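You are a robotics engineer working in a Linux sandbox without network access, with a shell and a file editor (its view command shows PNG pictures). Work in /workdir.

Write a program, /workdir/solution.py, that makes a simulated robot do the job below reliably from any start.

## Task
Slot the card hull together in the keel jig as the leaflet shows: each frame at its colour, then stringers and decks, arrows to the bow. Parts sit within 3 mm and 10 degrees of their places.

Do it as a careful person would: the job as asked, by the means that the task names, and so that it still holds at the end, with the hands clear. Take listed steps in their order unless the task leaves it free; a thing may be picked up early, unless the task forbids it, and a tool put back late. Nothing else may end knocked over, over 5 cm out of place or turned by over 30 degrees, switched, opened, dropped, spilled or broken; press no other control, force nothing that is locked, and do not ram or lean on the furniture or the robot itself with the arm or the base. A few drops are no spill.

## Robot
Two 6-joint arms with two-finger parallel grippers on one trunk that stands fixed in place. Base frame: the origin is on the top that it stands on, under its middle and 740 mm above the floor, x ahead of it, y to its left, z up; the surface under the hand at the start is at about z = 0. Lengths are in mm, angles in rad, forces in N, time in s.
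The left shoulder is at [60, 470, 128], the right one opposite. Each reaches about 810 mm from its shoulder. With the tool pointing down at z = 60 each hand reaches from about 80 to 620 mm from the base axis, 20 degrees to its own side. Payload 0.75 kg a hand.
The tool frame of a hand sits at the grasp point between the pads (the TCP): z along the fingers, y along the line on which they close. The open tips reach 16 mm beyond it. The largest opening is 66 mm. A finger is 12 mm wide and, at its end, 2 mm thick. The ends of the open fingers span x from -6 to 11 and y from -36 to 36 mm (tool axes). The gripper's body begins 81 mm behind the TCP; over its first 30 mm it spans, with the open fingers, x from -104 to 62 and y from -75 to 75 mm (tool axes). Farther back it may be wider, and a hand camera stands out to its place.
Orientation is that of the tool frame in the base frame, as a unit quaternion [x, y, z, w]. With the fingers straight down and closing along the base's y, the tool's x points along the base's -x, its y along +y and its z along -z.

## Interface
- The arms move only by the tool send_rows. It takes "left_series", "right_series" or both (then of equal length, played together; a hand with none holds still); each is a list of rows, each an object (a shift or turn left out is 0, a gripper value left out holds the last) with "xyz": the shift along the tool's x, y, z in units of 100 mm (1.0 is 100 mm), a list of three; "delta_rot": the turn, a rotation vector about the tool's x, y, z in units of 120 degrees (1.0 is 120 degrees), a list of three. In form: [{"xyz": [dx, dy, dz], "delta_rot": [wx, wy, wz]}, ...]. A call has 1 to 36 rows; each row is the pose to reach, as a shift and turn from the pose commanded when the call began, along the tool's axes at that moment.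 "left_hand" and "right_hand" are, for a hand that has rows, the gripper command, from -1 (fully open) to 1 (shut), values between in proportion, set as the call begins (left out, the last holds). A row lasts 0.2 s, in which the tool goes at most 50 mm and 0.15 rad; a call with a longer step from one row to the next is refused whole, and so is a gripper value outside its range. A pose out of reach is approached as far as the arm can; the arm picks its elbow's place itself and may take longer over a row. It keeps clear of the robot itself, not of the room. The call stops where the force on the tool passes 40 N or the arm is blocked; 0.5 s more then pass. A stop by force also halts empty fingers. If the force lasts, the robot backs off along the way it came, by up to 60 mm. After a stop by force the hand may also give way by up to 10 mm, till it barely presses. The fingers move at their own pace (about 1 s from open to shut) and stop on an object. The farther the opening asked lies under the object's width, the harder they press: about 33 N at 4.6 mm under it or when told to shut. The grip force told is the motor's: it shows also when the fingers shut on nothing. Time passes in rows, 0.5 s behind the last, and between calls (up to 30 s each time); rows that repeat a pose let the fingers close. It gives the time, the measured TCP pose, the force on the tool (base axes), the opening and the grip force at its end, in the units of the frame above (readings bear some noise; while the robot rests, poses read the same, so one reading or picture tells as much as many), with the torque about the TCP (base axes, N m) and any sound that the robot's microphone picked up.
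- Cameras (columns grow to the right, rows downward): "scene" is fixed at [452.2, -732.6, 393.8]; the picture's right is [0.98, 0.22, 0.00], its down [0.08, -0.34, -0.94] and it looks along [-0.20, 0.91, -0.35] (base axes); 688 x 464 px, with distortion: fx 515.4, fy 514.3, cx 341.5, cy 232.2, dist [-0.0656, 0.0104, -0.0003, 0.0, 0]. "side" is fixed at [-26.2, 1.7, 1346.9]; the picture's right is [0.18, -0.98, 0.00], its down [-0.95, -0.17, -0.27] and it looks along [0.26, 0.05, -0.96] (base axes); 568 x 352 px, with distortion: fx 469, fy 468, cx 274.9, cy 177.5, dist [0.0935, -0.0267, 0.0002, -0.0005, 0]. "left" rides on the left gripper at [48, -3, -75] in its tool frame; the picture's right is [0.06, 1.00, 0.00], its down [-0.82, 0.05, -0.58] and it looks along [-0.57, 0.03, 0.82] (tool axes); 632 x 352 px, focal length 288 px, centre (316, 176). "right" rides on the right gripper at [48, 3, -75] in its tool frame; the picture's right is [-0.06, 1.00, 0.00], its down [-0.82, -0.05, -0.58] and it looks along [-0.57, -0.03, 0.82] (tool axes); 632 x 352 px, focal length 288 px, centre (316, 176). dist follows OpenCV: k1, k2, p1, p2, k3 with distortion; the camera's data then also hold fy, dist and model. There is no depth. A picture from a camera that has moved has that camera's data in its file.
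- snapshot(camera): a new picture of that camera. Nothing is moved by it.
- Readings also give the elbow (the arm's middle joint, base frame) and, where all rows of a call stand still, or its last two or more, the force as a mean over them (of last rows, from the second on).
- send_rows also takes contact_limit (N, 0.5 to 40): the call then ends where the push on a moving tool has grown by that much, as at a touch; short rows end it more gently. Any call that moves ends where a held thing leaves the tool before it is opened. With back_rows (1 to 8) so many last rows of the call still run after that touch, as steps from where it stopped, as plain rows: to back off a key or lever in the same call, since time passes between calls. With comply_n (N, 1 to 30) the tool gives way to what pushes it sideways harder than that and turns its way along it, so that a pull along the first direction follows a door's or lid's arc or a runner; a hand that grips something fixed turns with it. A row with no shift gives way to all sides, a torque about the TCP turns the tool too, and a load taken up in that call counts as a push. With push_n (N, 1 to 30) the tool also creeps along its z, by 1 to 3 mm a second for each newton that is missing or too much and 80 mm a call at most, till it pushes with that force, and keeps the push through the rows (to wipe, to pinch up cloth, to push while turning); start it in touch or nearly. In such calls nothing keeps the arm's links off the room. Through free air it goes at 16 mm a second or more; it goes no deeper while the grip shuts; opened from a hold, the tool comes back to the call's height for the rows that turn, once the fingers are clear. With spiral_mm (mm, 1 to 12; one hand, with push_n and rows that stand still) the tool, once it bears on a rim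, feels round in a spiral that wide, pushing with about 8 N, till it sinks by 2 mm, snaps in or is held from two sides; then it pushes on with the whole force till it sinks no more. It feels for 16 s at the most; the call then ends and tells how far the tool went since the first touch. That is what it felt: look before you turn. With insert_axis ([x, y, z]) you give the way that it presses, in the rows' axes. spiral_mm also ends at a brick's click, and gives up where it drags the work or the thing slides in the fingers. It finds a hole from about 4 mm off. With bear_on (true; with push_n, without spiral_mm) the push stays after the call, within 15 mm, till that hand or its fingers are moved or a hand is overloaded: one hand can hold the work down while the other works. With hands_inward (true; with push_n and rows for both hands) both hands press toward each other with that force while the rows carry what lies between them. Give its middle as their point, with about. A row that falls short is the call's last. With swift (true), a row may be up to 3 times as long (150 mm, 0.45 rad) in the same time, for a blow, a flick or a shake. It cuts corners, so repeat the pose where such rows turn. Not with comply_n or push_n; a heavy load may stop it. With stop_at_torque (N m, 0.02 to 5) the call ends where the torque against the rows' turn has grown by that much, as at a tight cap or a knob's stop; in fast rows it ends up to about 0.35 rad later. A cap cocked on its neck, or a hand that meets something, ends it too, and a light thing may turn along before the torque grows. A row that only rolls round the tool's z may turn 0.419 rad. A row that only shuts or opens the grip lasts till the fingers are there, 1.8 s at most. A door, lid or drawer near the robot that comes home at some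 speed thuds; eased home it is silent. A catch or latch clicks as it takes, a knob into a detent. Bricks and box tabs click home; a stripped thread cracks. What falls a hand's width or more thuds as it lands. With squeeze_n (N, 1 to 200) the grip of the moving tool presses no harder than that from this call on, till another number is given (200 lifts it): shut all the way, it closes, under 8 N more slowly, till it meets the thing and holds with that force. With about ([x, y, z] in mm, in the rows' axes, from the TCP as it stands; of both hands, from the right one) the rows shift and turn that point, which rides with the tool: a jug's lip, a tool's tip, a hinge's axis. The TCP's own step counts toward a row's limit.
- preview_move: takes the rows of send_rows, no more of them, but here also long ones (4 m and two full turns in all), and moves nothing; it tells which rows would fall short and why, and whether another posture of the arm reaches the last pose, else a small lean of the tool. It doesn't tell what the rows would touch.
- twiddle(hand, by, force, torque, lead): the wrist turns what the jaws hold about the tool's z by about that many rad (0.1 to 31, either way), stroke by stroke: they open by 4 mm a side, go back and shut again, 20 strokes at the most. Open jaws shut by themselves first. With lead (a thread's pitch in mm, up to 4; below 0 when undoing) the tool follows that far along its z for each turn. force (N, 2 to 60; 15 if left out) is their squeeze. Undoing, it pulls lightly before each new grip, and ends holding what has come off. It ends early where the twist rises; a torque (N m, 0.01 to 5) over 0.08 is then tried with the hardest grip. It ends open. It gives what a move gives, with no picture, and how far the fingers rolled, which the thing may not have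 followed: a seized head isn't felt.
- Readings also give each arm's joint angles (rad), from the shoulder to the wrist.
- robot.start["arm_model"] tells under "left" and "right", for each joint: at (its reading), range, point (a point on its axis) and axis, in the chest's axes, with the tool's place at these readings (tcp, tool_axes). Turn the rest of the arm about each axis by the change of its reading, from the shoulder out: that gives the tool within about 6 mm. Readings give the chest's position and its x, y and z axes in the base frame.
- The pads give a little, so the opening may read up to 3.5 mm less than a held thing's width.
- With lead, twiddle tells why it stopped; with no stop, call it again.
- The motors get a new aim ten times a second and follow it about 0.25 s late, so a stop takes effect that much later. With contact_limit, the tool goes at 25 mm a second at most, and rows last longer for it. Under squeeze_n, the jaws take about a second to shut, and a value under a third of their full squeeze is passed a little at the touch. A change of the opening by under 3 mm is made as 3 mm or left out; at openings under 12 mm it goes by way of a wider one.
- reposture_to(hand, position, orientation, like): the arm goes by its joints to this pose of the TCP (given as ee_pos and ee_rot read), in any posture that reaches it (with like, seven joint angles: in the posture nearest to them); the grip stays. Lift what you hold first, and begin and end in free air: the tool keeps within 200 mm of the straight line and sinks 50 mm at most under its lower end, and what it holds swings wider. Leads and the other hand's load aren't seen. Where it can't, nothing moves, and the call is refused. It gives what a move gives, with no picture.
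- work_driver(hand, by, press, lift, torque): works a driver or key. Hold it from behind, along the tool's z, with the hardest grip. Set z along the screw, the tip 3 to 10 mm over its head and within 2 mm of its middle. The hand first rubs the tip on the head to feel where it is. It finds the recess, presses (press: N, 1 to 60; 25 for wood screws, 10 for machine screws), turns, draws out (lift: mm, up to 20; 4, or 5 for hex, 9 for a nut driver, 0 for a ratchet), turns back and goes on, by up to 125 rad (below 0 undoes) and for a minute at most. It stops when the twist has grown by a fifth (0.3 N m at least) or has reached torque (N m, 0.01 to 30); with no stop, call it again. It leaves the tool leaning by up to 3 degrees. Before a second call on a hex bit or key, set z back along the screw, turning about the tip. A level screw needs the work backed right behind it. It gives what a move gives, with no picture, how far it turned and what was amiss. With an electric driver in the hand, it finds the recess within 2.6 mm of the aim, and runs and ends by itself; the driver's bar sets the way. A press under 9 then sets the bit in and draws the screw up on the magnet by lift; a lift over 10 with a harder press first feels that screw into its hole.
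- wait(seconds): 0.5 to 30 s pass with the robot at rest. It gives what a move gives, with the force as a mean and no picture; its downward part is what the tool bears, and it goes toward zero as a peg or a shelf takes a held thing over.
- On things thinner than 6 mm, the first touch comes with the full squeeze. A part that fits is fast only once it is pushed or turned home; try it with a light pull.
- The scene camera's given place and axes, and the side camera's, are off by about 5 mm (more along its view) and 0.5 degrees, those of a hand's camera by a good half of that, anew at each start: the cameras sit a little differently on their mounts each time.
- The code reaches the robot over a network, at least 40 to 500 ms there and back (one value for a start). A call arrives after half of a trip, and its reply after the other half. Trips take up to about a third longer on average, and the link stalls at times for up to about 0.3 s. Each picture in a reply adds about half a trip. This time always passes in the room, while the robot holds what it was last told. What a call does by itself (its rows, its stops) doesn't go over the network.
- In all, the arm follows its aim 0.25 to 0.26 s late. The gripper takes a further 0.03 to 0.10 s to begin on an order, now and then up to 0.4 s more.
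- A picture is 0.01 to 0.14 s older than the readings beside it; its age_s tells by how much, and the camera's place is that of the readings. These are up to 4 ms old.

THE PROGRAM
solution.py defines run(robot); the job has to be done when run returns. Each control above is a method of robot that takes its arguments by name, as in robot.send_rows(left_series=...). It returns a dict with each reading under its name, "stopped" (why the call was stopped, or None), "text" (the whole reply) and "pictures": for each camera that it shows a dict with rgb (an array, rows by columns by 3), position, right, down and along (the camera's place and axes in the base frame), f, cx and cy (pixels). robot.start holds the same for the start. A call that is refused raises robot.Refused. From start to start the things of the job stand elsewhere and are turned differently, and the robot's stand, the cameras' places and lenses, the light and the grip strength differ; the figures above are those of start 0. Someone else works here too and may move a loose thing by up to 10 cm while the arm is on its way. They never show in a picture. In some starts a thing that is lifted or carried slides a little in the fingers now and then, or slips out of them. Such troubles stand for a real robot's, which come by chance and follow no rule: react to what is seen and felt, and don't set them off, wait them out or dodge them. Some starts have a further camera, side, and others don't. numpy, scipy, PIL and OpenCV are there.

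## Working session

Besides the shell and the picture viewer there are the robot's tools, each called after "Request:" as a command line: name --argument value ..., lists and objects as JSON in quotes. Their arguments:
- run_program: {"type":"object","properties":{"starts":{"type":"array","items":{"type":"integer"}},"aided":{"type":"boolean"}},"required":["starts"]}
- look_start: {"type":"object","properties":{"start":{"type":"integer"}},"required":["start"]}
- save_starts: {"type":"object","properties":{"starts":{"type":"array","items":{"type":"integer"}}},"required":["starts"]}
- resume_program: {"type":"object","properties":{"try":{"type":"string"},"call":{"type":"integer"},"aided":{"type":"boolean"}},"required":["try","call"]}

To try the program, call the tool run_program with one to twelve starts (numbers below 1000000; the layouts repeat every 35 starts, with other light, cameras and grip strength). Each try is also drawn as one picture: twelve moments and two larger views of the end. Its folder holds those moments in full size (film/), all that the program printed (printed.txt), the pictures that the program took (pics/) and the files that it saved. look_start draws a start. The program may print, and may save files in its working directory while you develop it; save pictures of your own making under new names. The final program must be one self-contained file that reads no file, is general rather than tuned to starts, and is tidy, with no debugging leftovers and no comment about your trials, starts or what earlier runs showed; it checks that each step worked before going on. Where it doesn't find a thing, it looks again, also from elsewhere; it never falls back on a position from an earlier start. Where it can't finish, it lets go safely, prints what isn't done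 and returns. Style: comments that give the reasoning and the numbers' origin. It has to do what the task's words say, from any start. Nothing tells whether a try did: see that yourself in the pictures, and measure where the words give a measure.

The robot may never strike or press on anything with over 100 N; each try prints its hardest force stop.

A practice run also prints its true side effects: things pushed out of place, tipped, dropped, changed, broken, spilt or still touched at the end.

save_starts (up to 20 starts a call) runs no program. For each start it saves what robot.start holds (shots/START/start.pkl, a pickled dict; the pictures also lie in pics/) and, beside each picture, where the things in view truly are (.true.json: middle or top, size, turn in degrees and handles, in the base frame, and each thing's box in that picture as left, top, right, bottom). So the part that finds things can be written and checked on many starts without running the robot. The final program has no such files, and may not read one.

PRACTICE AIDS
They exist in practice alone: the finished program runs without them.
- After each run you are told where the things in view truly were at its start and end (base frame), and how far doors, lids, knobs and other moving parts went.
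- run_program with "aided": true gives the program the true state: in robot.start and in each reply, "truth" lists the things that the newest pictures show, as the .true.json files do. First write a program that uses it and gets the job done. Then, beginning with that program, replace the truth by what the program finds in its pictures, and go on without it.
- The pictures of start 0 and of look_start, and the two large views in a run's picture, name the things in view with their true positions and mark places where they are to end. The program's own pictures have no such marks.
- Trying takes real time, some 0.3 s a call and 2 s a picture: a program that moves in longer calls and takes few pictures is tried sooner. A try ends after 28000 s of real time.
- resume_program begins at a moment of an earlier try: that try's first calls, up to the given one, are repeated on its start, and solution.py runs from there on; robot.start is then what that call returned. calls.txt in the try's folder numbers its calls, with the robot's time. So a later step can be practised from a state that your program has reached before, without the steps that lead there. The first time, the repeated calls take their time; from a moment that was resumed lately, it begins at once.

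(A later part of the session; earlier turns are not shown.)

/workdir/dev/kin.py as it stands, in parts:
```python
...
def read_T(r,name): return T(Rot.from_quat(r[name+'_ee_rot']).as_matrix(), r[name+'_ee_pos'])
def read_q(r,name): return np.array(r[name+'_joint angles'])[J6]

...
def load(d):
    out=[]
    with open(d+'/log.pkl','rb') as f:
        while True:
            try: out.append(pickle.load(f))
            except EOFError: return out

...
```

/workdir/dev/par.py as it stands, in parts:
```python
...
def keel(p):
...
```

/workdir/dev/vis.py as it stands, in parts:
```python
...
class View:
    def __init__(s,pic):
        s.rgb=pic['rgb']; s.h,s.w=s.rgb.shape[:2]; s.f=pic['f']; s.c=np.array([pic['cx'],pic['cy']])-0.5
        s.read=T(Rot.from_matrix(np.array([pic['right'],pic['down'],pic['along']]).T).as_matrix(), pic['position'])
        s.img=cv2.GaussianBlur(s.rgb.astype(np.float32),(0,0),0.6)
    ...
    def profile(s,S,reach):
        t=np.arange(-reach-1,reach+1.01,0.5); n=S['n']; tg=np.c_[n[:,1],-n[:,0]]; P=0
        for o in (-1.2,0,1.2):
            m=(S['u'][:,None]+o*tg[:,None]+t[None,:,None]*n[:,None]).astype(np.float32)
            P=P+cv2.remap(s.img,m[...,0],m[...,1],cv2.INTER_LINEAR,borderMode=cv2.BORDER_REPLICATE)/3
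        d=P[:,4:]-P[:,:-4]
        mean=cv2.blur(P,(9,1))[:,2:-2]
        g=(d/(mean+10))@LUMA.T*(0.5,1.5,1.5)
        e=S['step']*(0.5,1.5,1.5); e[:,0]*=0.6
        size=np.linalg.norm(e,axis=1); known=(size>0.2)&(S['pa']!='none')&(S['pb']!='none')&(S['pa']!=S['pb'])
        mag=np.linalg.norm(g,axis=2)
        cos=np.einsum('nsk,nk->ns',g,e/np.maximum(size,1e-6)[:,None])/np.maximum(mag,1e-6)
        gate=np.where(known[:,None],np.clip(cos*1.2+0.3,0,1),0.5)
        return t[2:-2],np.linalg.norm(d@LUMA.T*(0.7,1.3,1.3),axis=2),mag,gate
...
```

View /workdir/v/a.png

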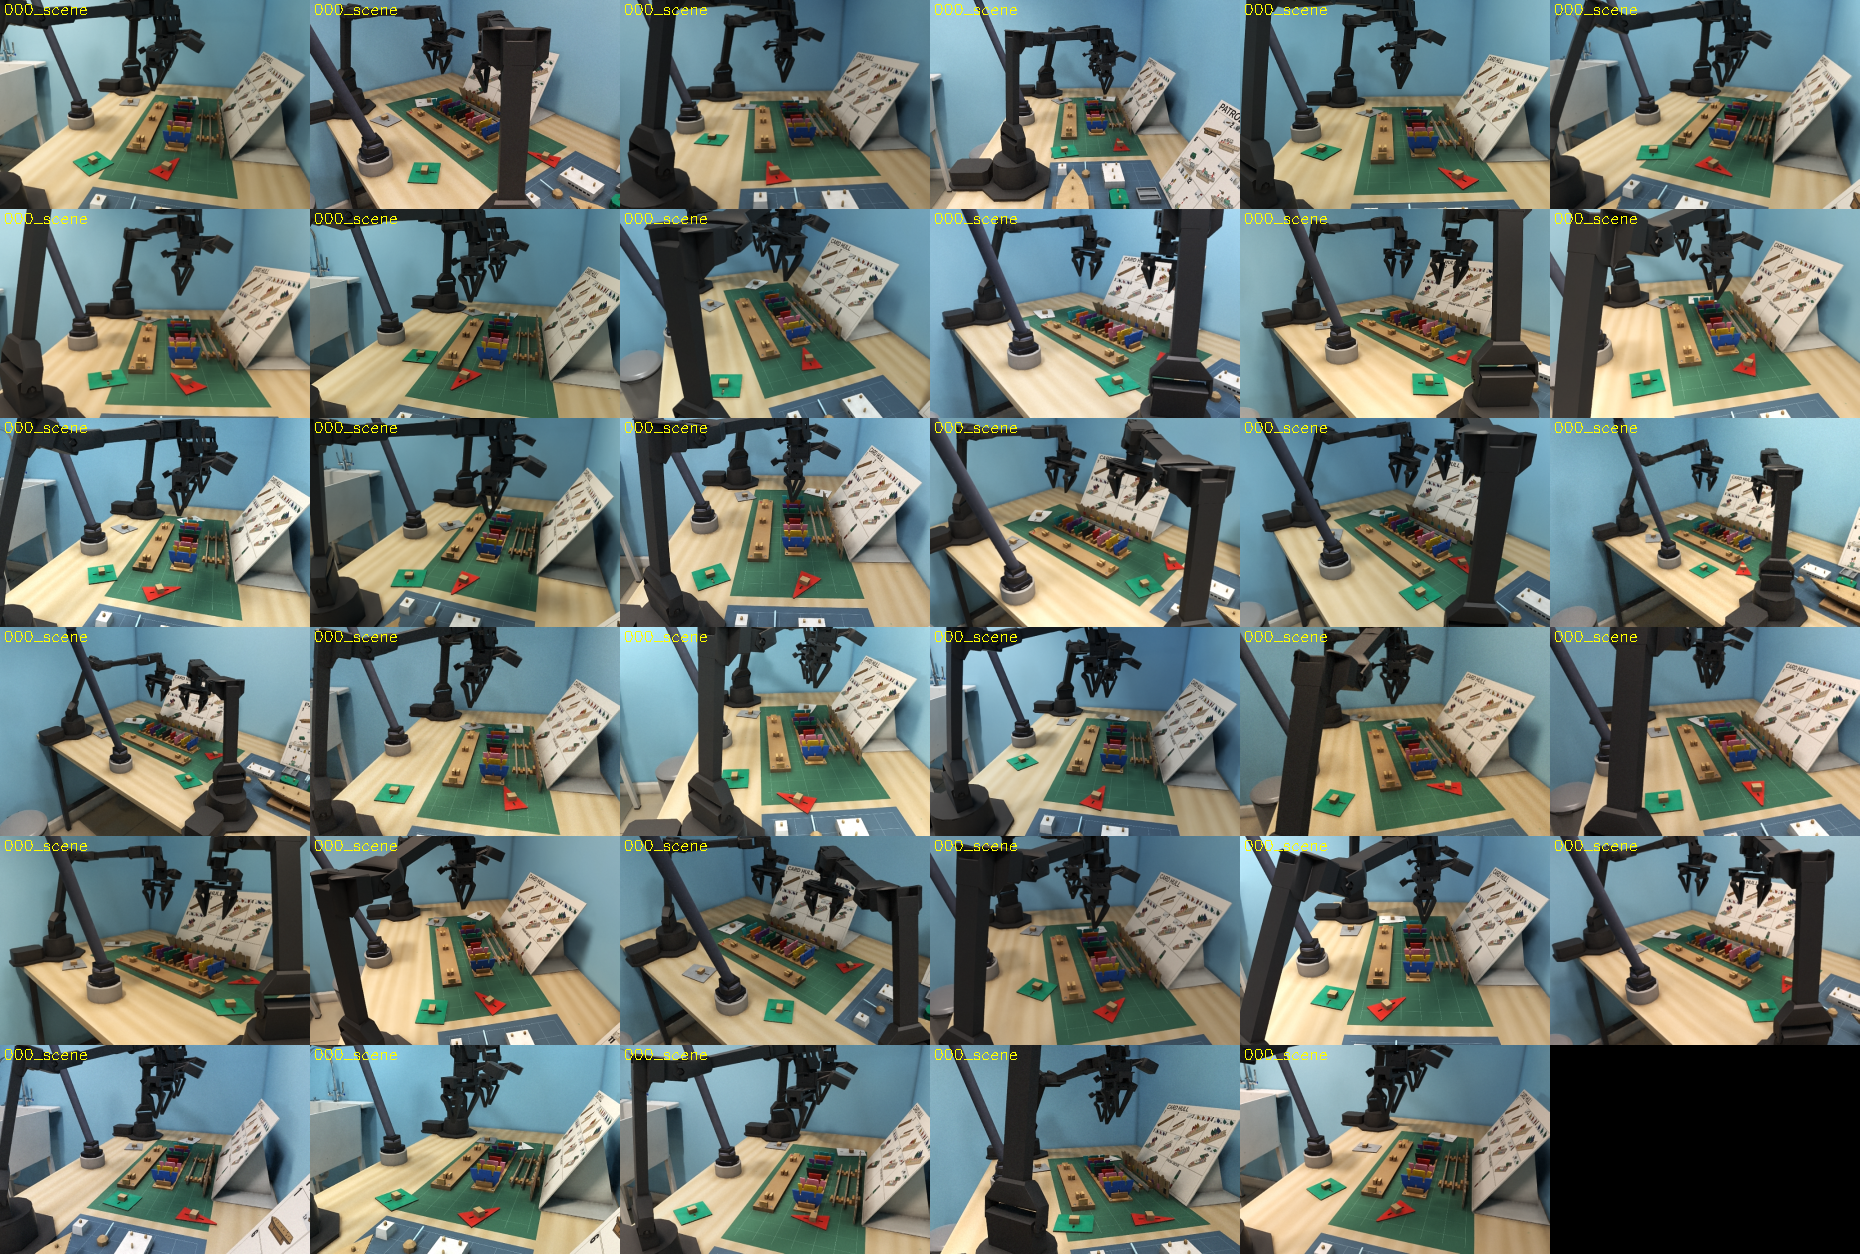

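```bash
mkdir -p /workdir/src; cd /workdir/src; cat > a_head.py <<'E'
"""Slots the card hull together in the keel jig.

The slots are 0.6 mm wider than the card, while the hands lie millimetres and degrees from where
they are read. So nothing is done by readings alone. Models of the bench and the parts are laid over
the hand cameras' pictures, edge on edge, and one Kalman filter keeps what that tells about the arms
and the parts. While one hand sets a part in, the other watches from the side.

Lengths are in mm and angles in rad unless degrees are named. Poses are 4 x 4 matrices. The bench
frame has its origin on the table under the middle of the frame rack, y to the bow and z up.
"""
import itertools

import cv2
import numpy as np
from numpy.linalg import inv, norm, solve
from scipy.optimize import linear_sum_assignment
from scipy.spatial import ConvexHull


# ---------------------------------------------------------------- poses

UP = np.array([0.0, 0.0, 1.0])
DOWN = np.diag([-1.0, 1.0, -1.0])  # the tool with its fingers straight down


def skew(v):
    return np.array([[0, -v[2], v[1]], [v[2], 0, -v[0]], [-v[1], v[0], 0]], float)


def rotation(vector):
    return cv2.Rodrigues(np.asarray(vector, float))[0]


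def rotation_vector(matrix):
    q = quaternion(matrix)
    return q[:3] * 2 * np.arctan2(norm(q[:3]), q[3]) / max(norm(q[:3]), 1e-12)


def quaternion(m):
    """[x, y, z, w] with w >= 0, taken from the best conditioned row of the outer product."""
    trace = m[0, 0] + m[1, 1] + m[2, 2]
    outer = np.empty((4, 4))
    outer[:3, :3] = m + m.T + (1 - trace) * np.eye(3)
    outer[3] = outer[:, 3] = m[2, 1] - m[1, 2], m[0, 2] - m[2, 0], m[1, 0] - m[0, 1], 1 + trace
    q = outer[outer.diagonal().argmax()]
    return q / norm(q) * (1 if q[3] >= 0 else -1)


def from_quaternion(q):
    q = np.asarray(q, float) / norm(q)
    s = skew(q[:3])
    return np.eye(3) + 2 * q[3] * s + 2 * s @ s


def pose(turn=np.eye(3), at=(0, 0, 0)):
    m = np.eye(4)
    m[:3, :3], m[:3, 3] = turn, at
    return m


def shift(x=0.0, y=0.0, z=0.0):
    return pose(at=(x, y, z))


def turn(x=0.0, y=0.0, z=0.0):
    """The pose that turns by a rotation vector given in degrees."""
    return pose(rotation(np.radians([x, y, z])))


def nudge(twist):
    """The pose that shifts by twist[:3] and turns by twist[3:]."""
    return pose(rotation(twist[3:]), twist[:3])


def difference(a, b):
    """The shift and turn that lead from pose a to pose b, in the axes that both are given in."""
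    return np.r_[b[:3, 3] - a[:3, 3], rotation_vector(b[:3, :3] @ a[:3, :3].T)]


def adjoint(m):
    """Carries a twist from the axes of pose m to the axes that m is given in."""
    a = np.zeros((6, 6))
    a[:3, :3] = a[3:, 3:] = m[:3, :3]
    a[:3, 3:] = skew(m[:3, 3]) @ m[:3, :3]
    return a


def carry(m, points):
    return np.asarray(points) @ m[:3, :3].T + m[:3, 3]


def heading(m):
    """The turn of a pose about the vertical, in degrees; a lean does not count."""
    return np.degrees(np.arctan2(m[1, 0] - m[0, 1], m[0, 0] + m[1, 1]))


def spread(shifts, degrees):
    """Standard deviations of a pose: along x, y, z and about x, y, z."""
    return np.r_[np.broadcast_to(shifts, 3), np.radians(np.broadcast_to(degrees, 3))]
E
cat > b_models.py <<'E'


# ---------------------------------------------------------------- models

# Colours as the hand cameras give them in plain light. They need only be roughly right.
# 'none' stands for whatever hides things and has no colour to rely on.
PAINT = dict(none=(128, 128, 128), table=(235, 205, 150), mat=(62, 115, 80), wood=(200, 150, 90),
             block=(205, 160, 95), card=(150, 120, 75), flute=(170, 140, 100), grey=(140, 135, 120),
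             steel=(200, 195, 185), red=(200, 30, 20), orange=(225, 110, 30), yellow=(225, 185, 40),
             green=(25, 125, 80), teal=(30, 145, 150), blue=(35, 70, 170), purple=(105, 50, 140),
             pink=(225, 135, 160), black=(45, 42, 40), white=(225, 220, 210), lawn=(35, 170, 105),
             slate=(135, 135, 130), ink=(30, 30, 30))

# The kit's dimensions, here and in the functions below, are measured from close pictures of it,
# to about 0.2 mm. All card is 4 thick and all slots are 4.6 wide, most with a mouth 2.5 wider a side.
# Frames in the leaflet's order, bow to stern: half-widths at the top, 20 up, and at the foot.
FRAMES = dict(red=(21, 17.2, 10), orange=(32, 26, 17), yellow=(39, 32.5, 20), green=(44, 37.4, 23),
              teal=(46, 40, 25), blue=(46, 40.6, 26.7), purple=(45, 39.9, 27), pink=(42, 37.2, 25),
              black=(38, 33.3, 22))
UNSLOTTED = ('red', 'orange', 'black')  # the stringers end between orange and black
STATIONS = {colour: 145 - 42 * i for i, colour in enumerate(FRAMES)}  # slots along the keel
TABS = (166, 124, 82, -2, -44, -86, -128, -170)
# Decks in the leaflet's order: colour, half-widths along it, its two slots, its place along the keel.
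DECKS = dict(bow=('red', [(31.5, -52), (2, 52)], (10, -32), 156),
             fore=('white', [(46, -62), (44.3, -21), (39.2, 21), (32.3, 62)], (42, -42), 40),
             middle=('lawn', [(45, -41), (46, 0), (46, 41)], (21, -21), -65),
             stern=('slate', [(36.1, -51), (38, -32), (42, 10), (45, 51)], (31, -11), -159))
JIG_X = -118
KEEL_SEAT = shift(JIG_X, 5, 14)
KEEL_REST = shift(138, 5, 6)
STRINGER_RESTS = (shift(74, 0, 6), shift(106, 0, 6))
RACK_SLOTS = [shift(0, y, 6) for y in range(-160, 161, 40)]


class Shape:
    """Flat faces with a paint each, and the edges at which they meet."""

    def __init__(self):
        self.faces, self.paints, self.normals, self.lifts, self.edges = [], [], [], [], []

    def face(self, points, paint, normal, lift=0.0):
        self.faces.append(np.asarray(points, float))
        self.paints.append(paint)
        self.normals.append(normal)
        self.lifts.append(lift)  # a print is drawn this far over what it is printed on
        return len(self.faces) - 1

    def prism(self, outline, axis, low, high, paint, rim=None):
        outline = np.array(outline, float)
        ahead = np.roll(outline, -1, 0)
        sense = np.sign(np.sum(outline[:, 0] * ahead[:, 1] - outline[:, 1] * ahead[:, 0]))
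        a, b = np.insert(outline, axis, low, 1), np.insert(outline, axis, high, 1)
        foot, top = self.face(a, paint, -np.eye(3)[axis]), self.face(b, paint, np.eye(3)[axis])
        for i, d in enumerate(ahead - outline):
            j = (i + 1) % len(outline)
            normal = np.insert(sense * np.array([d[1], -d[0]]) / norm(d), axis, 0)
            side = self.face([a[i], a[j], b[j], b[i]], rim or paint, normal)
            self.edges += [(a[i], a[j], foot, side), (b[i], b[j], top, side), (a[j], b[j], side, top + 1 + j)]
        return self

    def box(self, x, y, z, paint):
        return self.prism(rectangle(x, y), 2, *z, paint)

    def mark(self, outline, axis, at, paint, facing=1, lift=0.3):
        points = np.insert(np.array(outline, float), axis, at, 1)
        face = self.face(points, paint, facing * np.eye(3)[axis], lift)
        self.edges += [(points[i - 1], points[i], face, face) for i in range(len(points))]
        return self

    def screen(self, points):
        """A convex body that only hides what lies behind it."""
        points = np.array(points, float)
        hull = ConvexHull(points)
        for corners, plane in zip(hull.simplices, hull.equations):
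            self.face(points[corners], 'none', plane[:3])
        return self

    def done(self):
        self.corners = np.vstack(self.faces)
        self.cuts = np.cumsum([0] + [len(face) for face in self.faces])
        self.normals, self.lifts = np.array(self.normals, float), np.array(self.lifts)
        self.colours = np.log(np.array([PAINT[paint] for paint in self.paints]) + 10.0)
        self.starts, self.ends = (np.array([e[k] for e in self.edges]).reshape(-1, 3) for k in (0, 1))
        self.between = np.array([e[2:] for e in self.edges], int).reshape(-1, 2)
        return self


def rectangle(x, y):
    return [(x[0], y[0]), (x[1], y[0]), (x[1], y[1]), (x[0], y[1])]


def mirrored(half):
    return half + [(-across, along) for across, along in half[::-1]]


def notch(middle, top, depth):
    """A slot with its mouth, as part of an outline that runs towards lower numbers."""
    return [(middle + x, top - z) for x, z in mirrored([(4.8, 0), (2.3, 4), (2.3, depth)])]


def bench_shape():
    shape = Shape()

    def cheeks(axis, middle, span, foot, top):
        for side in (-1, 1):
            outline = [(2.3, foot), (11.5, foot), (11.5, top), (5.3, top), (2.3, top - 3.5)]
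            shape.prism([(middle + side * x, z) for x, z in outline], axis, *span, 'block')

    def screw(x, y, z):
        corners = np.arange(6) * np.pi / 3
        shape.mark(np.c_[x + 3.8 * np.cos(corners), y + 3.8 * np.sin(corners)], 2, z + 0.5, 'steel')

    shape.face(np.insert(rectangle((-900, 900), (-900, 900)), 2, 0, 1), 'table', UP, -0.3)
    shape.mark(rectangle((-180, 170), (-360, 360)), 2, 0, 'mat', lift=0)
    shape.screen([(x, y, z) for x, z in ((160, 0), (310, 260), (310, 0)) for y in (-200, 200)])  # leaflet
    # The jig: a board with three pairs of cheeks, a stop at each end and the arrow to the bow.
    shape.box((JIG_X - 32, JIG_X + 32), (-218, 202), (0, 14), 'wood')
    for y in (-165, 3, 129):
        cheeks(1, JIG_X, (y - 10, y + 10), 14, 31)
    for stop in ([(-215.7, 14), (-205.6, 14), (-205.6, 28), (-209.6, 32), (-215.7, 32)],
                 [(179.7, 14), (191.7, 14), (191.7, 24), (186.6, 24)]):
        shape.prism(stop, 0, JIG_X - 12, JIG_X + 12, 'block')
    shape.mark([(JIG_X - 28, 176), (JIG_X - 14, 176), (JIG_X - 21, 191)], 2, 14, 'red', lift=0.1)
    # The rack of the frames, and the two rests of the stringers and the keel.
    shape.box((-35, 35), (-186, 186), (0, 6), 'wood')
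    for slot in RACK_SLOTS:
        cheeks(0, slot[1, 3], (-25, 25), 6, 22)
    for side in (-1, 1):
        for x, y, z in ((JIG_X + 22 * side, -206, 14), (JIG_X + 22 * side, 190, 14),
                        (29 * side, -180, 6), (29 * side, 180, 6)):
            screw(x, y, z)
        span = (95 * side - 11, 95 * side + 11)
        shape.box((60, 152), span, (0, 6), 'wood')
        for x, top in ((74, 13), (106, 13), (138, 24)):
            cheeks(1, x, span, 6, top)
    return shape.done()


# Each part has its origin in the middle of its lower edge or face, and the bench's axes when seated.

def keel_shape():
    shape, outline = Shape(), [(-210, 0), (174, 0), (210, 52)]
    for colour, y in STATIONS.items():
        if y + 21 in TABS:
            outline += [(y + 21 + d, z) for d, z in mirrored([(6, 52), (6, 55.5), (3.5, 60)])]
        outline += notch(y, 52, 26)
        for side in (-1, 1):
            shape.mark(rectangle((y - 8, y + 8), (8.5, 24.5)), 0, 2 * side, colour, side)
    return shape.prism(outline + [(-210, 52)], 0, -2, 2, 'card', 'flute').done()


def frame_shape(colour):
    top, waist, foot = FRAMES[colour]
    half = [(2.3, 24), (2.3, 4), (4.8, 0), (foot, 0), (waist, 20), (top, 50)]
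    if colour not in UNSLOTTED:
        half += notch(22, 50, 16)
    return Shape().prism(mirrored(half), 1, -2, 2, colour).done()


def stringer_shape():
    return Shape().prism(mirrored([(139.5, 0), (142.5, 3), (142.5, 16)]), 0, -2, 2, 'grey', 'flute').done()


def deck_shape(name):
    paint, side, slots, _ = DECKS[name]
    shape = Shape().prism(mirrored(side), 2, 0, 4, paint, 'card' if paint == 'white' else None)
    for y in slots:
        shape.mark(rectangle((-2.3, 2.3), (y - 6.3, y + 6.3)), 2, 4, 'none')
    if name != 'bow':  # the bow deck's own point is its arrow
        shape.mark([(-3.7, slots[0] + 8.3), (3.7, slots[0] + 8.3), (0, slots[0] + 16)], 2, 4, 'ink')
    knob = np.mean(slots)
    return shape.box((-12, 12), (knob - 9, knob + 9), (4, 19), 'block').done()


# The middle of the fingertips in the tool frame, and three straight edges of a finger that its own
# camera sees in outline (y counts from the pad). Both are measured from the hand cameras' pictures.
TIP = np.array([3.3, 0.0, 15.8])
FINGER_EDGES = (((17.4, 21.5, -29), (9.2, 4.5, 11)), ((6, 0, 15.84), (0, 0, 15.84)),
                ((-2.2, 0.2, 14), (-19, 4.9, -33)))


def finger_shape(side):
    """A finger, grown by 1 mm so that no edge is sought right at its rim."""
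    wedge = [(x, y, 17) for x in (-2.5, 9.2) for y in (-0.8, 3.2)]
    knee = [(21.2, 5, -43), (21.2, 28.5, -43), (-24.5, 5, -44), (-24.5, 28.5, -44)]
    root = [(x, y, z) for x, z in ((22, -43), (29, -52), (29, -66), (-32, -66), (-25, -44)) for y in (5, 42)]
    flip = (1, side, 1)
    return Shape().screen(np.multiply(wedge + knee, flip)).screen(np.multiply(root, flip)).done()


def gripper_shape():
    """The gripper's body and wrist, as the other cameras see them."""
    return Shape().screen(list(itertools.product((-104, 62), (-75, 75), (-81, -130)))).screen(
        list(itertools.product((-40, 40), (-40, 40), (-130, -240)))).done()
E
cat > c_view.py <<'E'


# ---------------------------------------------------------------- pictures

NEAR = 8.0  # nothing nearer to a camera is drawn
# From the logarithms of red, green and blue to brightness and two hues. A shadow changes only the first.
HUES = np.array([[1, 1, 1], [1, -1, 0], [1, 1, -2]]) / np.sqrt([[3], [2], [6]])


def cut_near(corners):
    kept = []
    for a, b in zip(corners, np.roll(corners, -1, 0)):
        if a[2] >= NEAR:
            kept.append(a)
        if (a[2] >= NEAR) != (b[2] >= NEAR):
            kept.append(a + (b - a) * (NEAR - a[2]) / (b[2] - a[2]))
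    return np.array(kept)


def sample(image, pixels):
    return cv2.remap(image, pixels.astype(np.float32), None, cv2.INTER_LINEAR, borderMode=cv2.BORDER_REPLICATE)


class Picture:
    """A picture freed from its lens's distortion."""

    def __init__(self, data):
        self.focal, self.centre = data['f'], np.array([data['cx'], data['cy']]) - 0.5
        self.read = pose(from_quaternion(quaternion(np.array([data['right'], data['down'], data['along']]).T)),
                         data['position'])
        self.rgb = np.ascontiguousarray(data['rgb'])
        if data.get('dist') is not None:
            lens, ideal = (np.array([[self.focal, 0, self.centre[0]], [0, fy, self.centre[1]], [0, 0, 1]])
                           for fy in (data.get('fy', self.focal), self.focal))
            self.rgb = cv2.undistort(self.rgb, lens, np.array(data['dist'], float), None, ideal)
        self.size = np.array(self.rgb.shape[1::-1])
        self.smooth = cv2.GaussianBlur(self.rgb.astype(np.float32), (0, 0), 0.6)
        self.hues = (np.log(self.smooth + 10) @ HUES.T).astype(np.float32)

    def pixels(self, points):
        return self.focal * points[..., :2] / np.maximum(points[..., 2:], NEAR) + self.centre

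    def slopes(self, points, normals):
        """How far the pictures of points move along the normals under a twist in the camera's axes."""
        j = self.focal / points[:, 2:] * np.c_[normals, -np.sum(normals * points[:, :2], 1) / points[:, 2]]
        return np.c_[j, np.cross(points, j)]

    def steps(self, pixels, normals, expected, reach):
        """The four likeliest steps of colour within reach along each normal: offsets and weights.

        expected holds the step that the model predicts, or zeros where it can't tell.
        """
        t = np.arange(-reach - 1, reach + 1.01, 0.5)
        line = pixels[:, None] + t[:, None] * normals[:, None]
        beside = (normals[:, ::-1] * (1.2, -1.2))[:, None]
        colour = sum(sample(self.smooth, line + k * beside) for k in (-1, 0, 1)) / 3
        rise = colour[:, 4:] - colour[:, :-4]
        # Hue counts for more than brightness, which shadows change too.
        relative = rise / (cv2.blur(colour, (9, 1))[:, 2:-2] + 10) @ HUES.T * (0.5, 1.5, 1.5)
        expected = expected * (0.3, 1.5, 1.5)
        size, wanted = norm(relative, axis=2), norm(expected, axis=1, keepdims=True)
        likeness = np.einsum('nsk,nk->ns', relative, expected) / np.maximum(size * wanted, 1e-9)
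        weight = np.where(wanted > 0.2, np.clip(1.2 * likeness + 0.3, 0, 1), 0.5) * size**2 / (size**2 + 0.12**2)
        height = norm(rise @ HUES.T * (0.7, 1.3, 1.3), axis=2)
        a, b, c = height[:, :-2], height[:, 1:-1], height[:, 2:]
        weight = np.where((b >= a) & (b > c), weight[:, 1:-1], 0)
        offset = t[3:-3] + np.clip(0.25 * (a - c) / np.minimum(a - 2 * b + c, -1e-9), -0.5, 0.5)
        best = np.argsort(-weight, 1)[:, :4]
        return np.take_along_axis(offset, best, 1), np.take_along_axis(weight, best, 1)


def match(offsets, weights, width):
    """Shares each model edge out among the steps near it. Gives where it is drawn to, and how firmly."""
    share = weights * np.exp(-0.5 * (offsets / width) ** 2)
    total = share.sum(1)
    return (share * offsets).sum(1) / np.maximum(total, 1e-9), total / (total + 0.15)


class Drawing:
    """What a camera would see of some shapes: the face and its nearness (1 / depth) at each pixel."""

    def __init__(self, picture, camera, items):
        self.picture = picture
        self.items = [(shape, inv(camera) @ place) for shape, place in items]
        self.firsts = np.cumsum([0] + [len(shape.faces) for shape, _ in items])
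        self.face = np.full(picture.size[::-1], -1, np.int32)
        self.near = np.zeros(picture.size[::-1], np.float32)
        for first, (shape, place) in zip(self.firsts, self.items):
            self.draw(first, shape, place)
        # The last entry of each table stands for the pixels that show nothing.
        shade = [np.log(0.72 + 0.28 * np.clip(shape.normals @ place[2, :3], -0.3, 1)) for shape, place in items]
        self.hues = np.vstack([s.colours + light[:, None] for (s, _), light in zip(items, shade)] + [(0, 0, 0)]) @ HUES.T
        self.paints = np.array([paint for shape, _ in items for paint in shape.paints] + ['none'])
        self.owner = np.r_[np.repeat(np.arange(len(items)), np.diff(self.firsts)), -1]

    def draw(self, first, shape, place):
        picture, heads = self.picture, shape.cuts[:-1]
        corners, normals = carry(place, shape.corners), shape.normals @ place[:3, :3].T
        planes, pixels = np.sum(normals * corners[heads], 1), picture.pixels(corners)
        nearest, farthest = np.minimum.reduceat(corners[:, 2], heads), np.maximum.reduceat(corners[:, 2], heads)
        inside = ((np.maximum.reduceat(pixels, heads) > 0) & (np.minimum.reduceat(pixels, heads) < picture.size)).all(1)
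        xs, ys = (((np.arange(n) - c) / picture.focal).astype(np.float32) for n, c in zip(picture.size, picture.centre))
        for k in np.flatnonzero((planes < -0.5) & (farthest > NEAR) & (inside | (nearest < NEAR))):
            own = slice(*shape.cuts[k:k + 2])
            outline = pixels[own] if nearest[k] >= NEAR else picture.pixels(cut_near(corners[own]))
            x0, y0 = np.maximum(outline.min(0), 0).astype(int)
            x1, y1 = np.minimum(outline.max(0) + 2, picture.size).astype(int)
            if x1 <= x0 or y1 <= y0:
                continue
            mask = np.zeros((y1 - y0, x1 - x0), np.uint8)
            cv2.fillPoly(mask, [np.round((outline - (x0, y0)) * 16).astype(np.int32)], 1, shift=4)
            a, b, c = (normals[k] / (planes[k] + shape.lifts[k])).tolist()
            near = np.minimum(a * xs[x0:x1] + (b * ys[y0:y1, None] + c), 1 / max(float(nearest[k]) - 2, NEAR))
            mask = mask.view(bool) & (near > self.near[y0:y1, x0:x1])
            np.copyto(self.near[y0:y1, x0:x1], near, where=mask)
            self.face[y0:y1, x0:x1][mask] = first + k

    def surface(self, pitch):
        """Pixels on a grid that show a known paint: their faces, and their points in the camera's axes."""
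        rows, columns = np.nonzero((self.paints != 'none')[self.face[::pitch, ::pitch]])
        rows, columns = rows * pitch, columns * pitch
        rays = np.c_[(np.c_[columns, rows] - self.picture.centre) / self.picture.focal, np.ones(len(rows))]
        return self.face[rows, columns], rays / self.near[rows, columns, None]

    def edges(self, index, pitch=5.0):
        """Points on the visible edges of one item: in its own axes, as pixels, with the edges' normals
        in the picture, the steps of colour to expect there and the number of points on the same edge."""
        (shape, place), picture = self.items[index], self.picture
        a, b = carry(place, shape.starts), carry(place, shape.ends)
        normals = shape.normals[shape.between]
        facing = np.sum(normals @ place[:3, :3].T * a[:, None], 2) < 0
        marked = (np.sum(normals[:, 0] * normals[:, 1], 1) < 0.8) | (shape.between[:, 0] == shape.between[:, 1])
        shown = np.flatnonzero(((facing[:, 0] != facing[:, 1]) | (facing[:, 0] & marked))
                               & (np.maximum(a[:, 2], b[:, 2]) > NEAR))
        a, b = a[shown], b[shown]
        depth = b[:, 2:] - a[:, 2:]
        cut = a + (b - a) * (NEAR - a[:, 2:]) / np.where(np.abs(depth) < 1e-9, 1e-9, depth)
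        a, b = np.where(a[:, 2:] < NEAR, cut, a), np.where(b[:, 2:] < NEAR, cut, b)
        start, run = picture.pixels(a), picture.pixels(b) - picture.pixels(a)
        length = norm(run, axis=1)
        count = np.where(length < 3.5, 0, np.maximum(1, (length - 2) // pitch)).astype(int)
        i = np.repeat(np.arange(len(shown)), count)
        along = (np.arange(len(i)) - np.repeat(np.cumsum(count) - count, count) + 0.5) / count[i]
        pixels = start[i] + run[i] * along[:, None]
        inside = ((pixels > 3) & (pixels < picture.size - 4)).all(1)
        i, along, pixels = i[inside], along[inside], pixels[inside]
        across = run[i, ::-1] * (-1, 1) / length[i, None]
        along = along / b[i, 2] / (along / b[i, 2] + (1 - along) / a[i, 2])  # from the picture into space
        points = a[i] + (b - a)[i] * along[:, None]
        # An edge shows if one of its own faces lies beside it, and nothing nearer on the other side.
        sides = [tuple(np.round(pixels + k * across).astype(int).T[::-1]) for k in (-1.6, 1.6)]
        left, right = (self.face[side] for side in sides)
        own = [(shape.between[shown[i]] + self.firsts[index] == face[:, None]).any(1) for face in (left, right)]
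        behind = [self.near[side] < 1 / (0.97 * points[:, 2] - 2) for side in sides]
        seen = (left != right) & (own[0] | own[1]) & (own[0] | behind[0]) & (own[1] | behind[1])
        told = (self.paints[left] != 'none') & (self.paints[right] != 'none') & (self.paints[left] != self.paints[right])
        expected = (self.hues[right] - self.hues[left]) * told[:, None]
        fellows = np.bincount(i[seen], minlength=len(shown))[i]
        return [v[seen] for v in (carry(inv(place), points), pixels, across, expected, fellows)]
E
cat > /workdir/build.sh <<'E'
#!/bin/sh
cat /workdir/src/[a-z]_*.py > /workdir/dev/hull.py
E
chmod +x /workdir/build.sh; /workdir/build.sh; cd ../dev; cat > t1.py <<'E'
from hull import *; import pickle, kin
st,D=pickle.load(open('../g/all.pkl','rb'))
for c in('left','right'):
    Ms=[inv(kin.read_T(r,c))@Picture(p).read for n,p,r in D if n==c]; print(np.mean(Ms,0).round(4), np.std(Ms,0).round(4))
    print(inv(kin.read_T(st,c))@Picture(st['pictures'][c]).read)
M=np.mean(Ms,0)@nudge(np.r_[-1.21,-4.47,3.37,0.56/200,-0.83/200,0])
ims=[]
for i,o in ((34,66),(43,33),(44,16.9),(45,5.9)):
    p=Picture(D[i][1]); d=Drawing(p,M,[(finger_shape(s),shift(y=s*o/2)) for s in(-1,1)])
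    im=np.clip((p.rgb[:,:,::-1]/255)**.5*280,0,255).astype(np.uint8).copy(); m=(d.face>=0).astype(np.uint8)
    im[cv2.morphologyEx(m,cv2.MORPH_GRADIENT,np.ones((2,2)))>0]=(255,0,255); ims.append(im)
cv2.imwrite('../v/a.png',np.vstack([np.hstack(ims[i:i+2]) for i in (0,2)]))
E
python t1.py
```

```text
[[ 6.02000e-02 -8.15600e-01 -5.75500e-01  4.76136e+01]
 [ 9.98200e-01  4.91000e-02  3.48000e-02 -2.31510e+00]
 [-1.00000e-04 -5.76500e-01  8.17100e-01 -7.45919e+01]
 [ 0.00000e+00  0.00000e+00  0.00000e+00  1.00000e+00]] [[9.000e-04 6.000e-04 8.000e-04 4.860e-01]
 [1.000e-04 1.300e-03 1.300e-03 2.488e-01]
 [1.700e-03 7.000e-04 5.000e-04 2.126e-01]
 [0.000e+00 0.000e+00 0.000e+00 0.000e+00]]
[[ 6.11869644e-02 -8.16099947e-01 -5.74662537e-01  4.71443272e+01]
 [ 9.98125967e-01  5.05139848e-02  3.45382489e-02 -2.49408255e+00]
 [ 8.41831515e-04 -5.75698891e-01  8.17661347e-01 -7.48404433e+01]
 [ 0.00000000e+00  0.00000000e+00  0.00000000e+00  1.00000000e+00]]
[[-5.93000e-02 -8.15900e-01 -5.75100e-01  4.73246e+01]
 [ 9.98200e-01 -4.75000e-02 -3.55000e-02  2.88820e+00]
 [ 1.70000e-03 -5.76200e-01  8.17300e-01 -7.58939e+01]
 [ 0.00000e+00  0.00000e+00  0.00000e+00  1.00000e+00]] [[1.000e-03 7.000e-04 1.000e-03 1.971e-01]
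 [1.000e-04 1.000e-03 9.000e-04 3.990e-01]
 [1.000e-03 1.000e-03 7.000e-04 1.610e-01]
 [0.000e+00 0.000e+00 0.000e+00 0.000e+00]]
[[-6.01220084e-02 -8.14725694e-01 -5.76721240e-01  4.74024905e+01]
 [ 9.98190173e-01 -4.83120457e-02 -3.58095585e-02  2.93292322e+00]
 [ 1.31238447e-03 -5.77830417e-01  8.16155798e-01 -7.59558547e+01]
 [ 0.00000000e+00  0.00000000e+00  0.00000000e+00  1.00000000e+00]]
```

View /workdir/v/a.png

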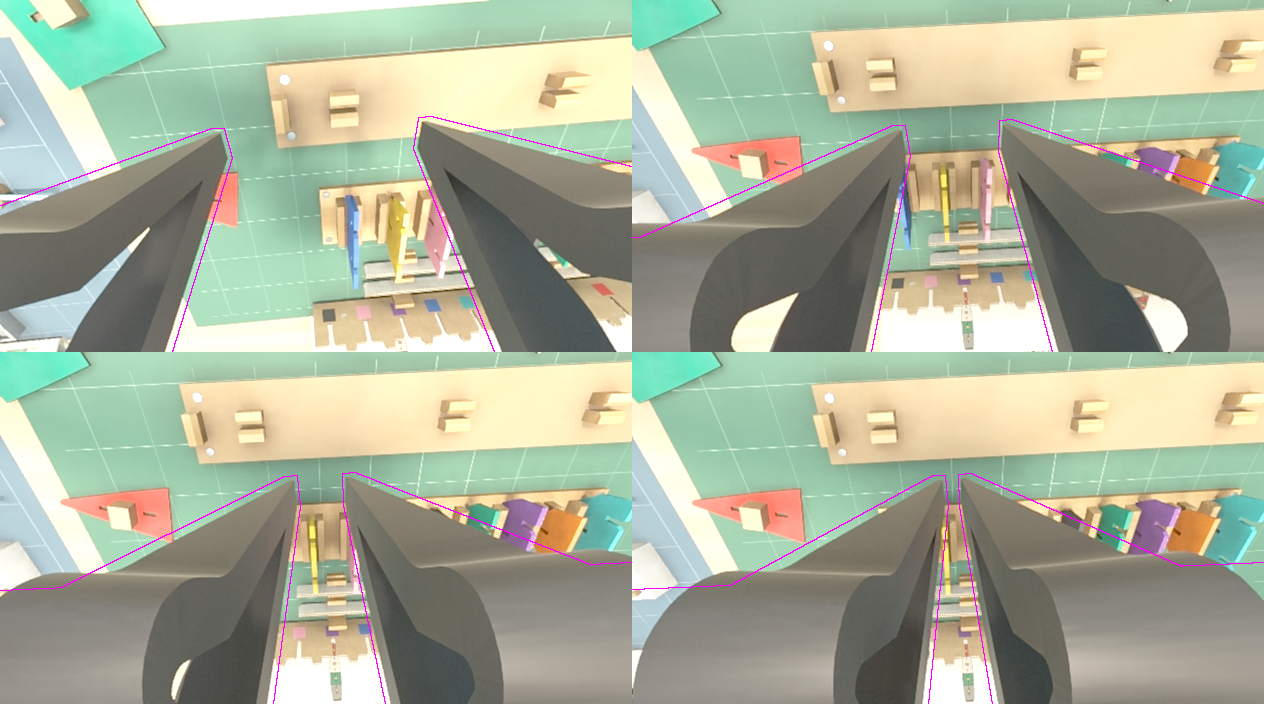

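```bash
cd /workdir/dev; sed -i 's/((22, -43), (29, -52), (29, -66), (-32, -66), (-25, -44))/((24, -43), (32, -52), (32, -66), (-32, -66), (-25, -44))/' ../src/b_models.py; cat > t1.py <<'E'
from hull import *; import pickle, kin
np.set_printoptions(suppress=True,linewidth=220,precision=2)
st,D=pickle.load(open('../g/all.pkl','rb'))
for c in('left','right'):
    K=kin.Kin(st,c)
    Ms=[inv(kin.read_T(r,c))@Picture(p).read for n,p,r in D if n==c]; M=np.mean(Ms,0)
    for n,p,r in D:
        if n==c:
            q=kin.read_q(r,c)
            print(c[0],q.round(1),difference(kin.read_T(r,c)@M,Picture(p).read)*[1,1,1,1000,1000,1000],difference(K.fk(q)@M,Picture(p).read)*[1,1,1,1000,1000,1000],p['age_s'])
E
python t1.py
```

```text
l [ 1.  -0.1  1.8  0.   1.5  1. ] [ 0.07  0.06 -0.14 -1.96  0.18  0.06] [ 0.44  0.42 -0.26 -1.   -1.2   1.31] 0.034
l [ 1.2  0.2  1.4 -0.   1.5  1.2] [ 0.36 -0.13  0.09 -1.81  0.68 -0.05] [ 0.23 -0.26  0.34 -3.29 -1.15  1.28] 0.039
l [ 1.3  0.2  1.6 -0.   1.3  1.3] [ 0.21  0.22 -0.12 -2.32 -0.03 -0.05] [ 0.56  0.23 -0.12 -1.82 -1.91  0.03] 0.048
l [ 1.  -0.2  2.3 -0.   1.   1. ] [-0.04  0.16  0.04 -0.82 -0.86  0.43] [ 0.26  0.16  0.04 -1.11 -1.05  0.23] 0.022
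l [ 1.1 -0.1  2.2 -0.   1.   1.1] [ 0.42  0.12 -0.   -0.75 -0.82  0.89] [ 0.59  0.23 -0.04 -0.41 -1.03  0.74] 0.018
l [ 1.3  0.3  1.7 -0.   1.1  1.3] [ 0.06 -0.08  0.09 -0.2  -0.11  0.55] [ 0.11 -0.02  0.25 -1.61 -1.6  -0.95] 0.036
l [ 1.3  0.8  0.9 -0.   1.5  1.3] [ 0.26 -0.04 -0.2  -2.26  0.5  -0.91] [ 0.81  0.05 -0.5  -1.36 -1.89  0.69] 0.031
l [1.1 0.7 0.9 0.4 1.8 1.1] [0.87 0.45 0.13 0.73 0.2  0.79] [ 1.19  0.51 -0.05 -0.29  0.67  2.1 ] 0.039
l [0.8 0.1 1.8 0.3 1.6 0.8] [ 0.53  0.07 -0.02 -0.79 -2.04  1.06] [ 0.76  0.22 -0.23 -1.56 -0.68  0.55] 0.023
l [0.9 0.6 0.8 0.3 1.9 1. ] [ 0.85  0.02  0.04 -2.09 -1.17  1.16] [ 1.04 -0.14  0.04 -2.3  -1.31  0.62] 0.03
l [0.7 0.3 1.5 0.2 1.6 0.6] [ 0.32  0.2  -0.13 -0.94 -0.02 -0.55] [ 0.53  0.2   0.21 -2.01 -0.72  0.7 ] 0.041
l [0.9 0.7 0.9 0.3 1.8 0.9] [ 0.52  0.02  0.18 -0.15 -1.34  1.58] [ 0.46 -0.08 -0.17 -1.12 -0.66  0.79] 0.026
l [0.7 0.3 1.5 0.  1.3 0.7] [ 0.06  0.07 -0.27 -0.83 -1.05 -0.42] [-0.05 -0.02 -0.38 -0.8   0.56  0.51] 0.03
l [0.8 0.5 1.2 0.  1.4 0.8] [ 0.31 -0.03 -0.11  0.42  0.55 -0.41] [ 0.35  0.01 -0.04 -1.59 -1.66  0.61] 0.025
l [0.9 0.9 0.5 0.  1.7 0.9] [ 0.42 -0.13  0.19 -1.75  0.52  0.56] [ 0.1  -0.19 -0.17 -0.87 -0.51 -1.18] 0.032
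l [ 0.7  0.2  1.9 -0.3  0.9  0.9] [ 0.07  0.61 -0.41 -0.15 -1.97 -0.72] [ 0.09  0.51 -0.58 -0.55 -0.17 -0.57] 0.025
l [ 0.9  0.4  1.6 -0.3  1.   1. ] [ 0.08  0.37 -0.01 -1.84  0.37  0.06] [ 0.15  0.18 -0.04 -0.64 -1.47  0.26] 0.02
l [ 1.   0.7  1.1 -0.3  1.2  1.1] [-0.01  0.22  0.04 -0.83 -0.48 -0.45] [-0.07  0.14  0.1  -1.25 -1.31 -0.19] 0.039
l [ 0.6 -0.   2.   0.   1.2 -0.2] [-0.33  0.19 -0.11  1.1  -0.62  0.52] [-0.01  0.17  0.27 -1.41 -2.61  1.21] 0.02
l [ 0.6 -0.   2.   0.   1.2 -1. ] [-0.19  0.41  0.08  0.21 -2.84 -2.03] [-0.18  0.25 -0.12  1.81 -2.05 -1.07] 0.023
l [ 0.4 -0.   2.2  0.4  0.9 -1.4] [-0.07  1.27  0.02 -0.44 -2.09  1.32] [ 0.12  0.98  0.01  0.52 -2.83  0.3 ] 0.042
l [ 0.5  0.2  1.6  0.   1.2 -1. ] [-0.03  0.56  0.09  1.09 -1.12 -1.43] [-0.14  0.62 -0.06  1.63 -2.31 -0.32] 0.047
l [ 0.6  0.4  1.4  0.   1.3 -0.9] [-0.54  0.56 -0.28  1.38 -2.58 -1.58] [-0.82  0.51 -0.67  1.78  0.55 -0.02] 0.02
l [ 0.8 -0.3  2.3  0.   1.2 -0.8] [-0.61  0.57 -0.09  1.44 -2.59  0.49] [-0.74  0.74 -0.54  2.09 -0.15  0.36] 0.027
l [ 0.9 -0.2  2.3  0.   1.  -0.7] [-0.3   0.74 -0.21  0.47 -3.17 -1.04] [-0.18  0.34 -0.19  1.47 -2.62 -0.74] 0.047
l [ 1.1  0.2  1.9 -0.   1.1 -0.4] [-0.26  0.76 -0.24  1.67 -1.21  0.51] [-0.34  0.86 -0.42  2.09 -2.25  0.4 ] 0.041
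l [ 0.4 -0.2  2.2 -0.1  1.4 -0.6] [-0.27  0.58 -0.07  0.43 -1.94  0.49] [ 0.07  0.45  0.02 -0.5  -1.32  1.29] 0.022
l [ 0.2 -0.2  2.3  0.1  1.3  0.2] [ 0.69  0.07 -0.14 -0.12  1.19 -0.86] [ 0.39  0.51 -0.4  -0.62  0.68  0.2 ] 0.023
l [1.3 0.  1.9 0.2 1.3 1.2] [ 0.12 -0.13  0.02 -0.59  0.76 -0.26] [-0.16 -0.17 -0.15  0.4   0.08 -0.19] 0.037
l [1.3 0.2 1.8 0.1 1.4 0.5] [-0.04 -0.06 -0.12  0.81 -1.61  0.8 ] [-0.07  0.09 -0.17 -0.4  -0.94 -0.04] 0.05
r [0.7 0.1 1.9 0.2 1.4 0.6] [ 0.18  0.49  0.07  1.5  -2.09 -1.71] [ 0.28  0.39  0.41  1.76 -2.69 -0.24] 0.036
r [ 0.8  0.2  1.9 -0.   1.4 -0. ] [ 0.19  0.04  0.17 -1.12 -0.04 -1.21] [ 0.12 -0.29  0.21 -1.4   0.31 -0.46] 0.043
r [ 1.  -0.2  2.2  0.2  1.3  1. ] [-0.   -0.05 -0.04  0.93 -0.2  -0.05] [-0.3  -0.23 -0.22 -1.06 -0.68  1.45] 0.026
r [ 1.1 -0.1  2.2  0.1  1.3  0.3] [-0.01 -0.2   0.14 -1.96 -1.13 -0.26] [-0.08 -0.39  0.08 -2.65  0.17  0.06] 0.022
r [ 1.2  0.1  1.7 -0.   1.3  1.2] [-0.18  0.22  0.08  0.45 -0.37  0.63] [-0.18  0.42  0.04  1.96 -1.47  1.2 ] 0.038
r [ 1.2  0.2  1.9 -0.   1.1  1.2] [-0.07  0.37 -0.15  0.14 -0.67 -0.25] [-0.12  0.5  -0.12  1.03 -2.41  1.18] 0.024
r [ 1.1  0.1  2.  -0.   1.1 -0.5] [ 0.5  -0.06 -0.12 -2.53 -1.67 -0.23] [ 0.59  0.19 -0.13 -2.06 -2.06  0.52] 0.021
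r [ 0.9  0.3  1.6 -0.   1.3 -0.7] [ 0.33 -0.1   0.33 -1.46 -0.59  0.58] [ 0.38 -0.07  0.33 -2.17 -0.16  0.38] 0.039
r [ 0.7  0.2  1.9  0.3  0.8 -1. ] [ 0.78 -0.16 -0.22 -0.98 -1.79  2.46] [ 0.9  -0.37 -0.2  -2.04 -0.87 -0.29] 0.045
r [ 0.8  0.6  1.1 -0.   1.5 -0.8] [ 0.78 -0.16  0.19 -2.21  0.22  0.35] [ 0.64 -0.12  0.19 -2.06 -0.84  0.54] 0.04
r [ 0.9  0.5  1.4 -0.3  1.1  1. ] [ 0.48  0.31 -0.    0.17 -0.34 -1.01] [ 0.08 -0.02 -0.63 -1.22 -0.7   1.17] 0.051
r [ 1.   0.7  1.  -0.3  1.3  1.1] [ 0.17  0.62 -0.25  0.29 -1.71  0.55] [ 0.67  0.46 -0.31  1.49 -1.88  0.02] 0.048
r [0.9 0.7 0.9 0.3 1.8 0.9] [-0.22  0.01  0.26  0.81 -0.21  0.97] [-0.46  0.46  0.15  0.07 -1.78  0.21] 0.031
r [ 1.2  0.3  1.2 -0.   1.6  1.2] [-0.08 -0.06 -0.11  0.52 -0.8   0.62] [ 0.47  0.12 -0.21  1.   -1.15 -0.6 ] 0.034
r [ 1.2  0.3  1.2 -0.   1.6  1.2] [-0.02  0.14 -0.12 -0.43 -0.7  -0.84] [ 0.12  0.39 -0.64  0.75 -1.15 -0.04] 0.025
r [ 1.2  0.3  1.2 -0.   1.6  1.2] [ 0.28  0.34 -0.02  0.12 -0.71 -0.56] [-0.03  0.38 -0.23  0.37 -0.81  0.19] 0.049
r [ 1.2  0.3  1.2 -0.   1.6  1.2] [ 0.28  0.24 -0.02  1.18 -0.76 -0.48] [ 0.43  0.43  0.29  2.36 -1.21 -0.73] 0.02
```

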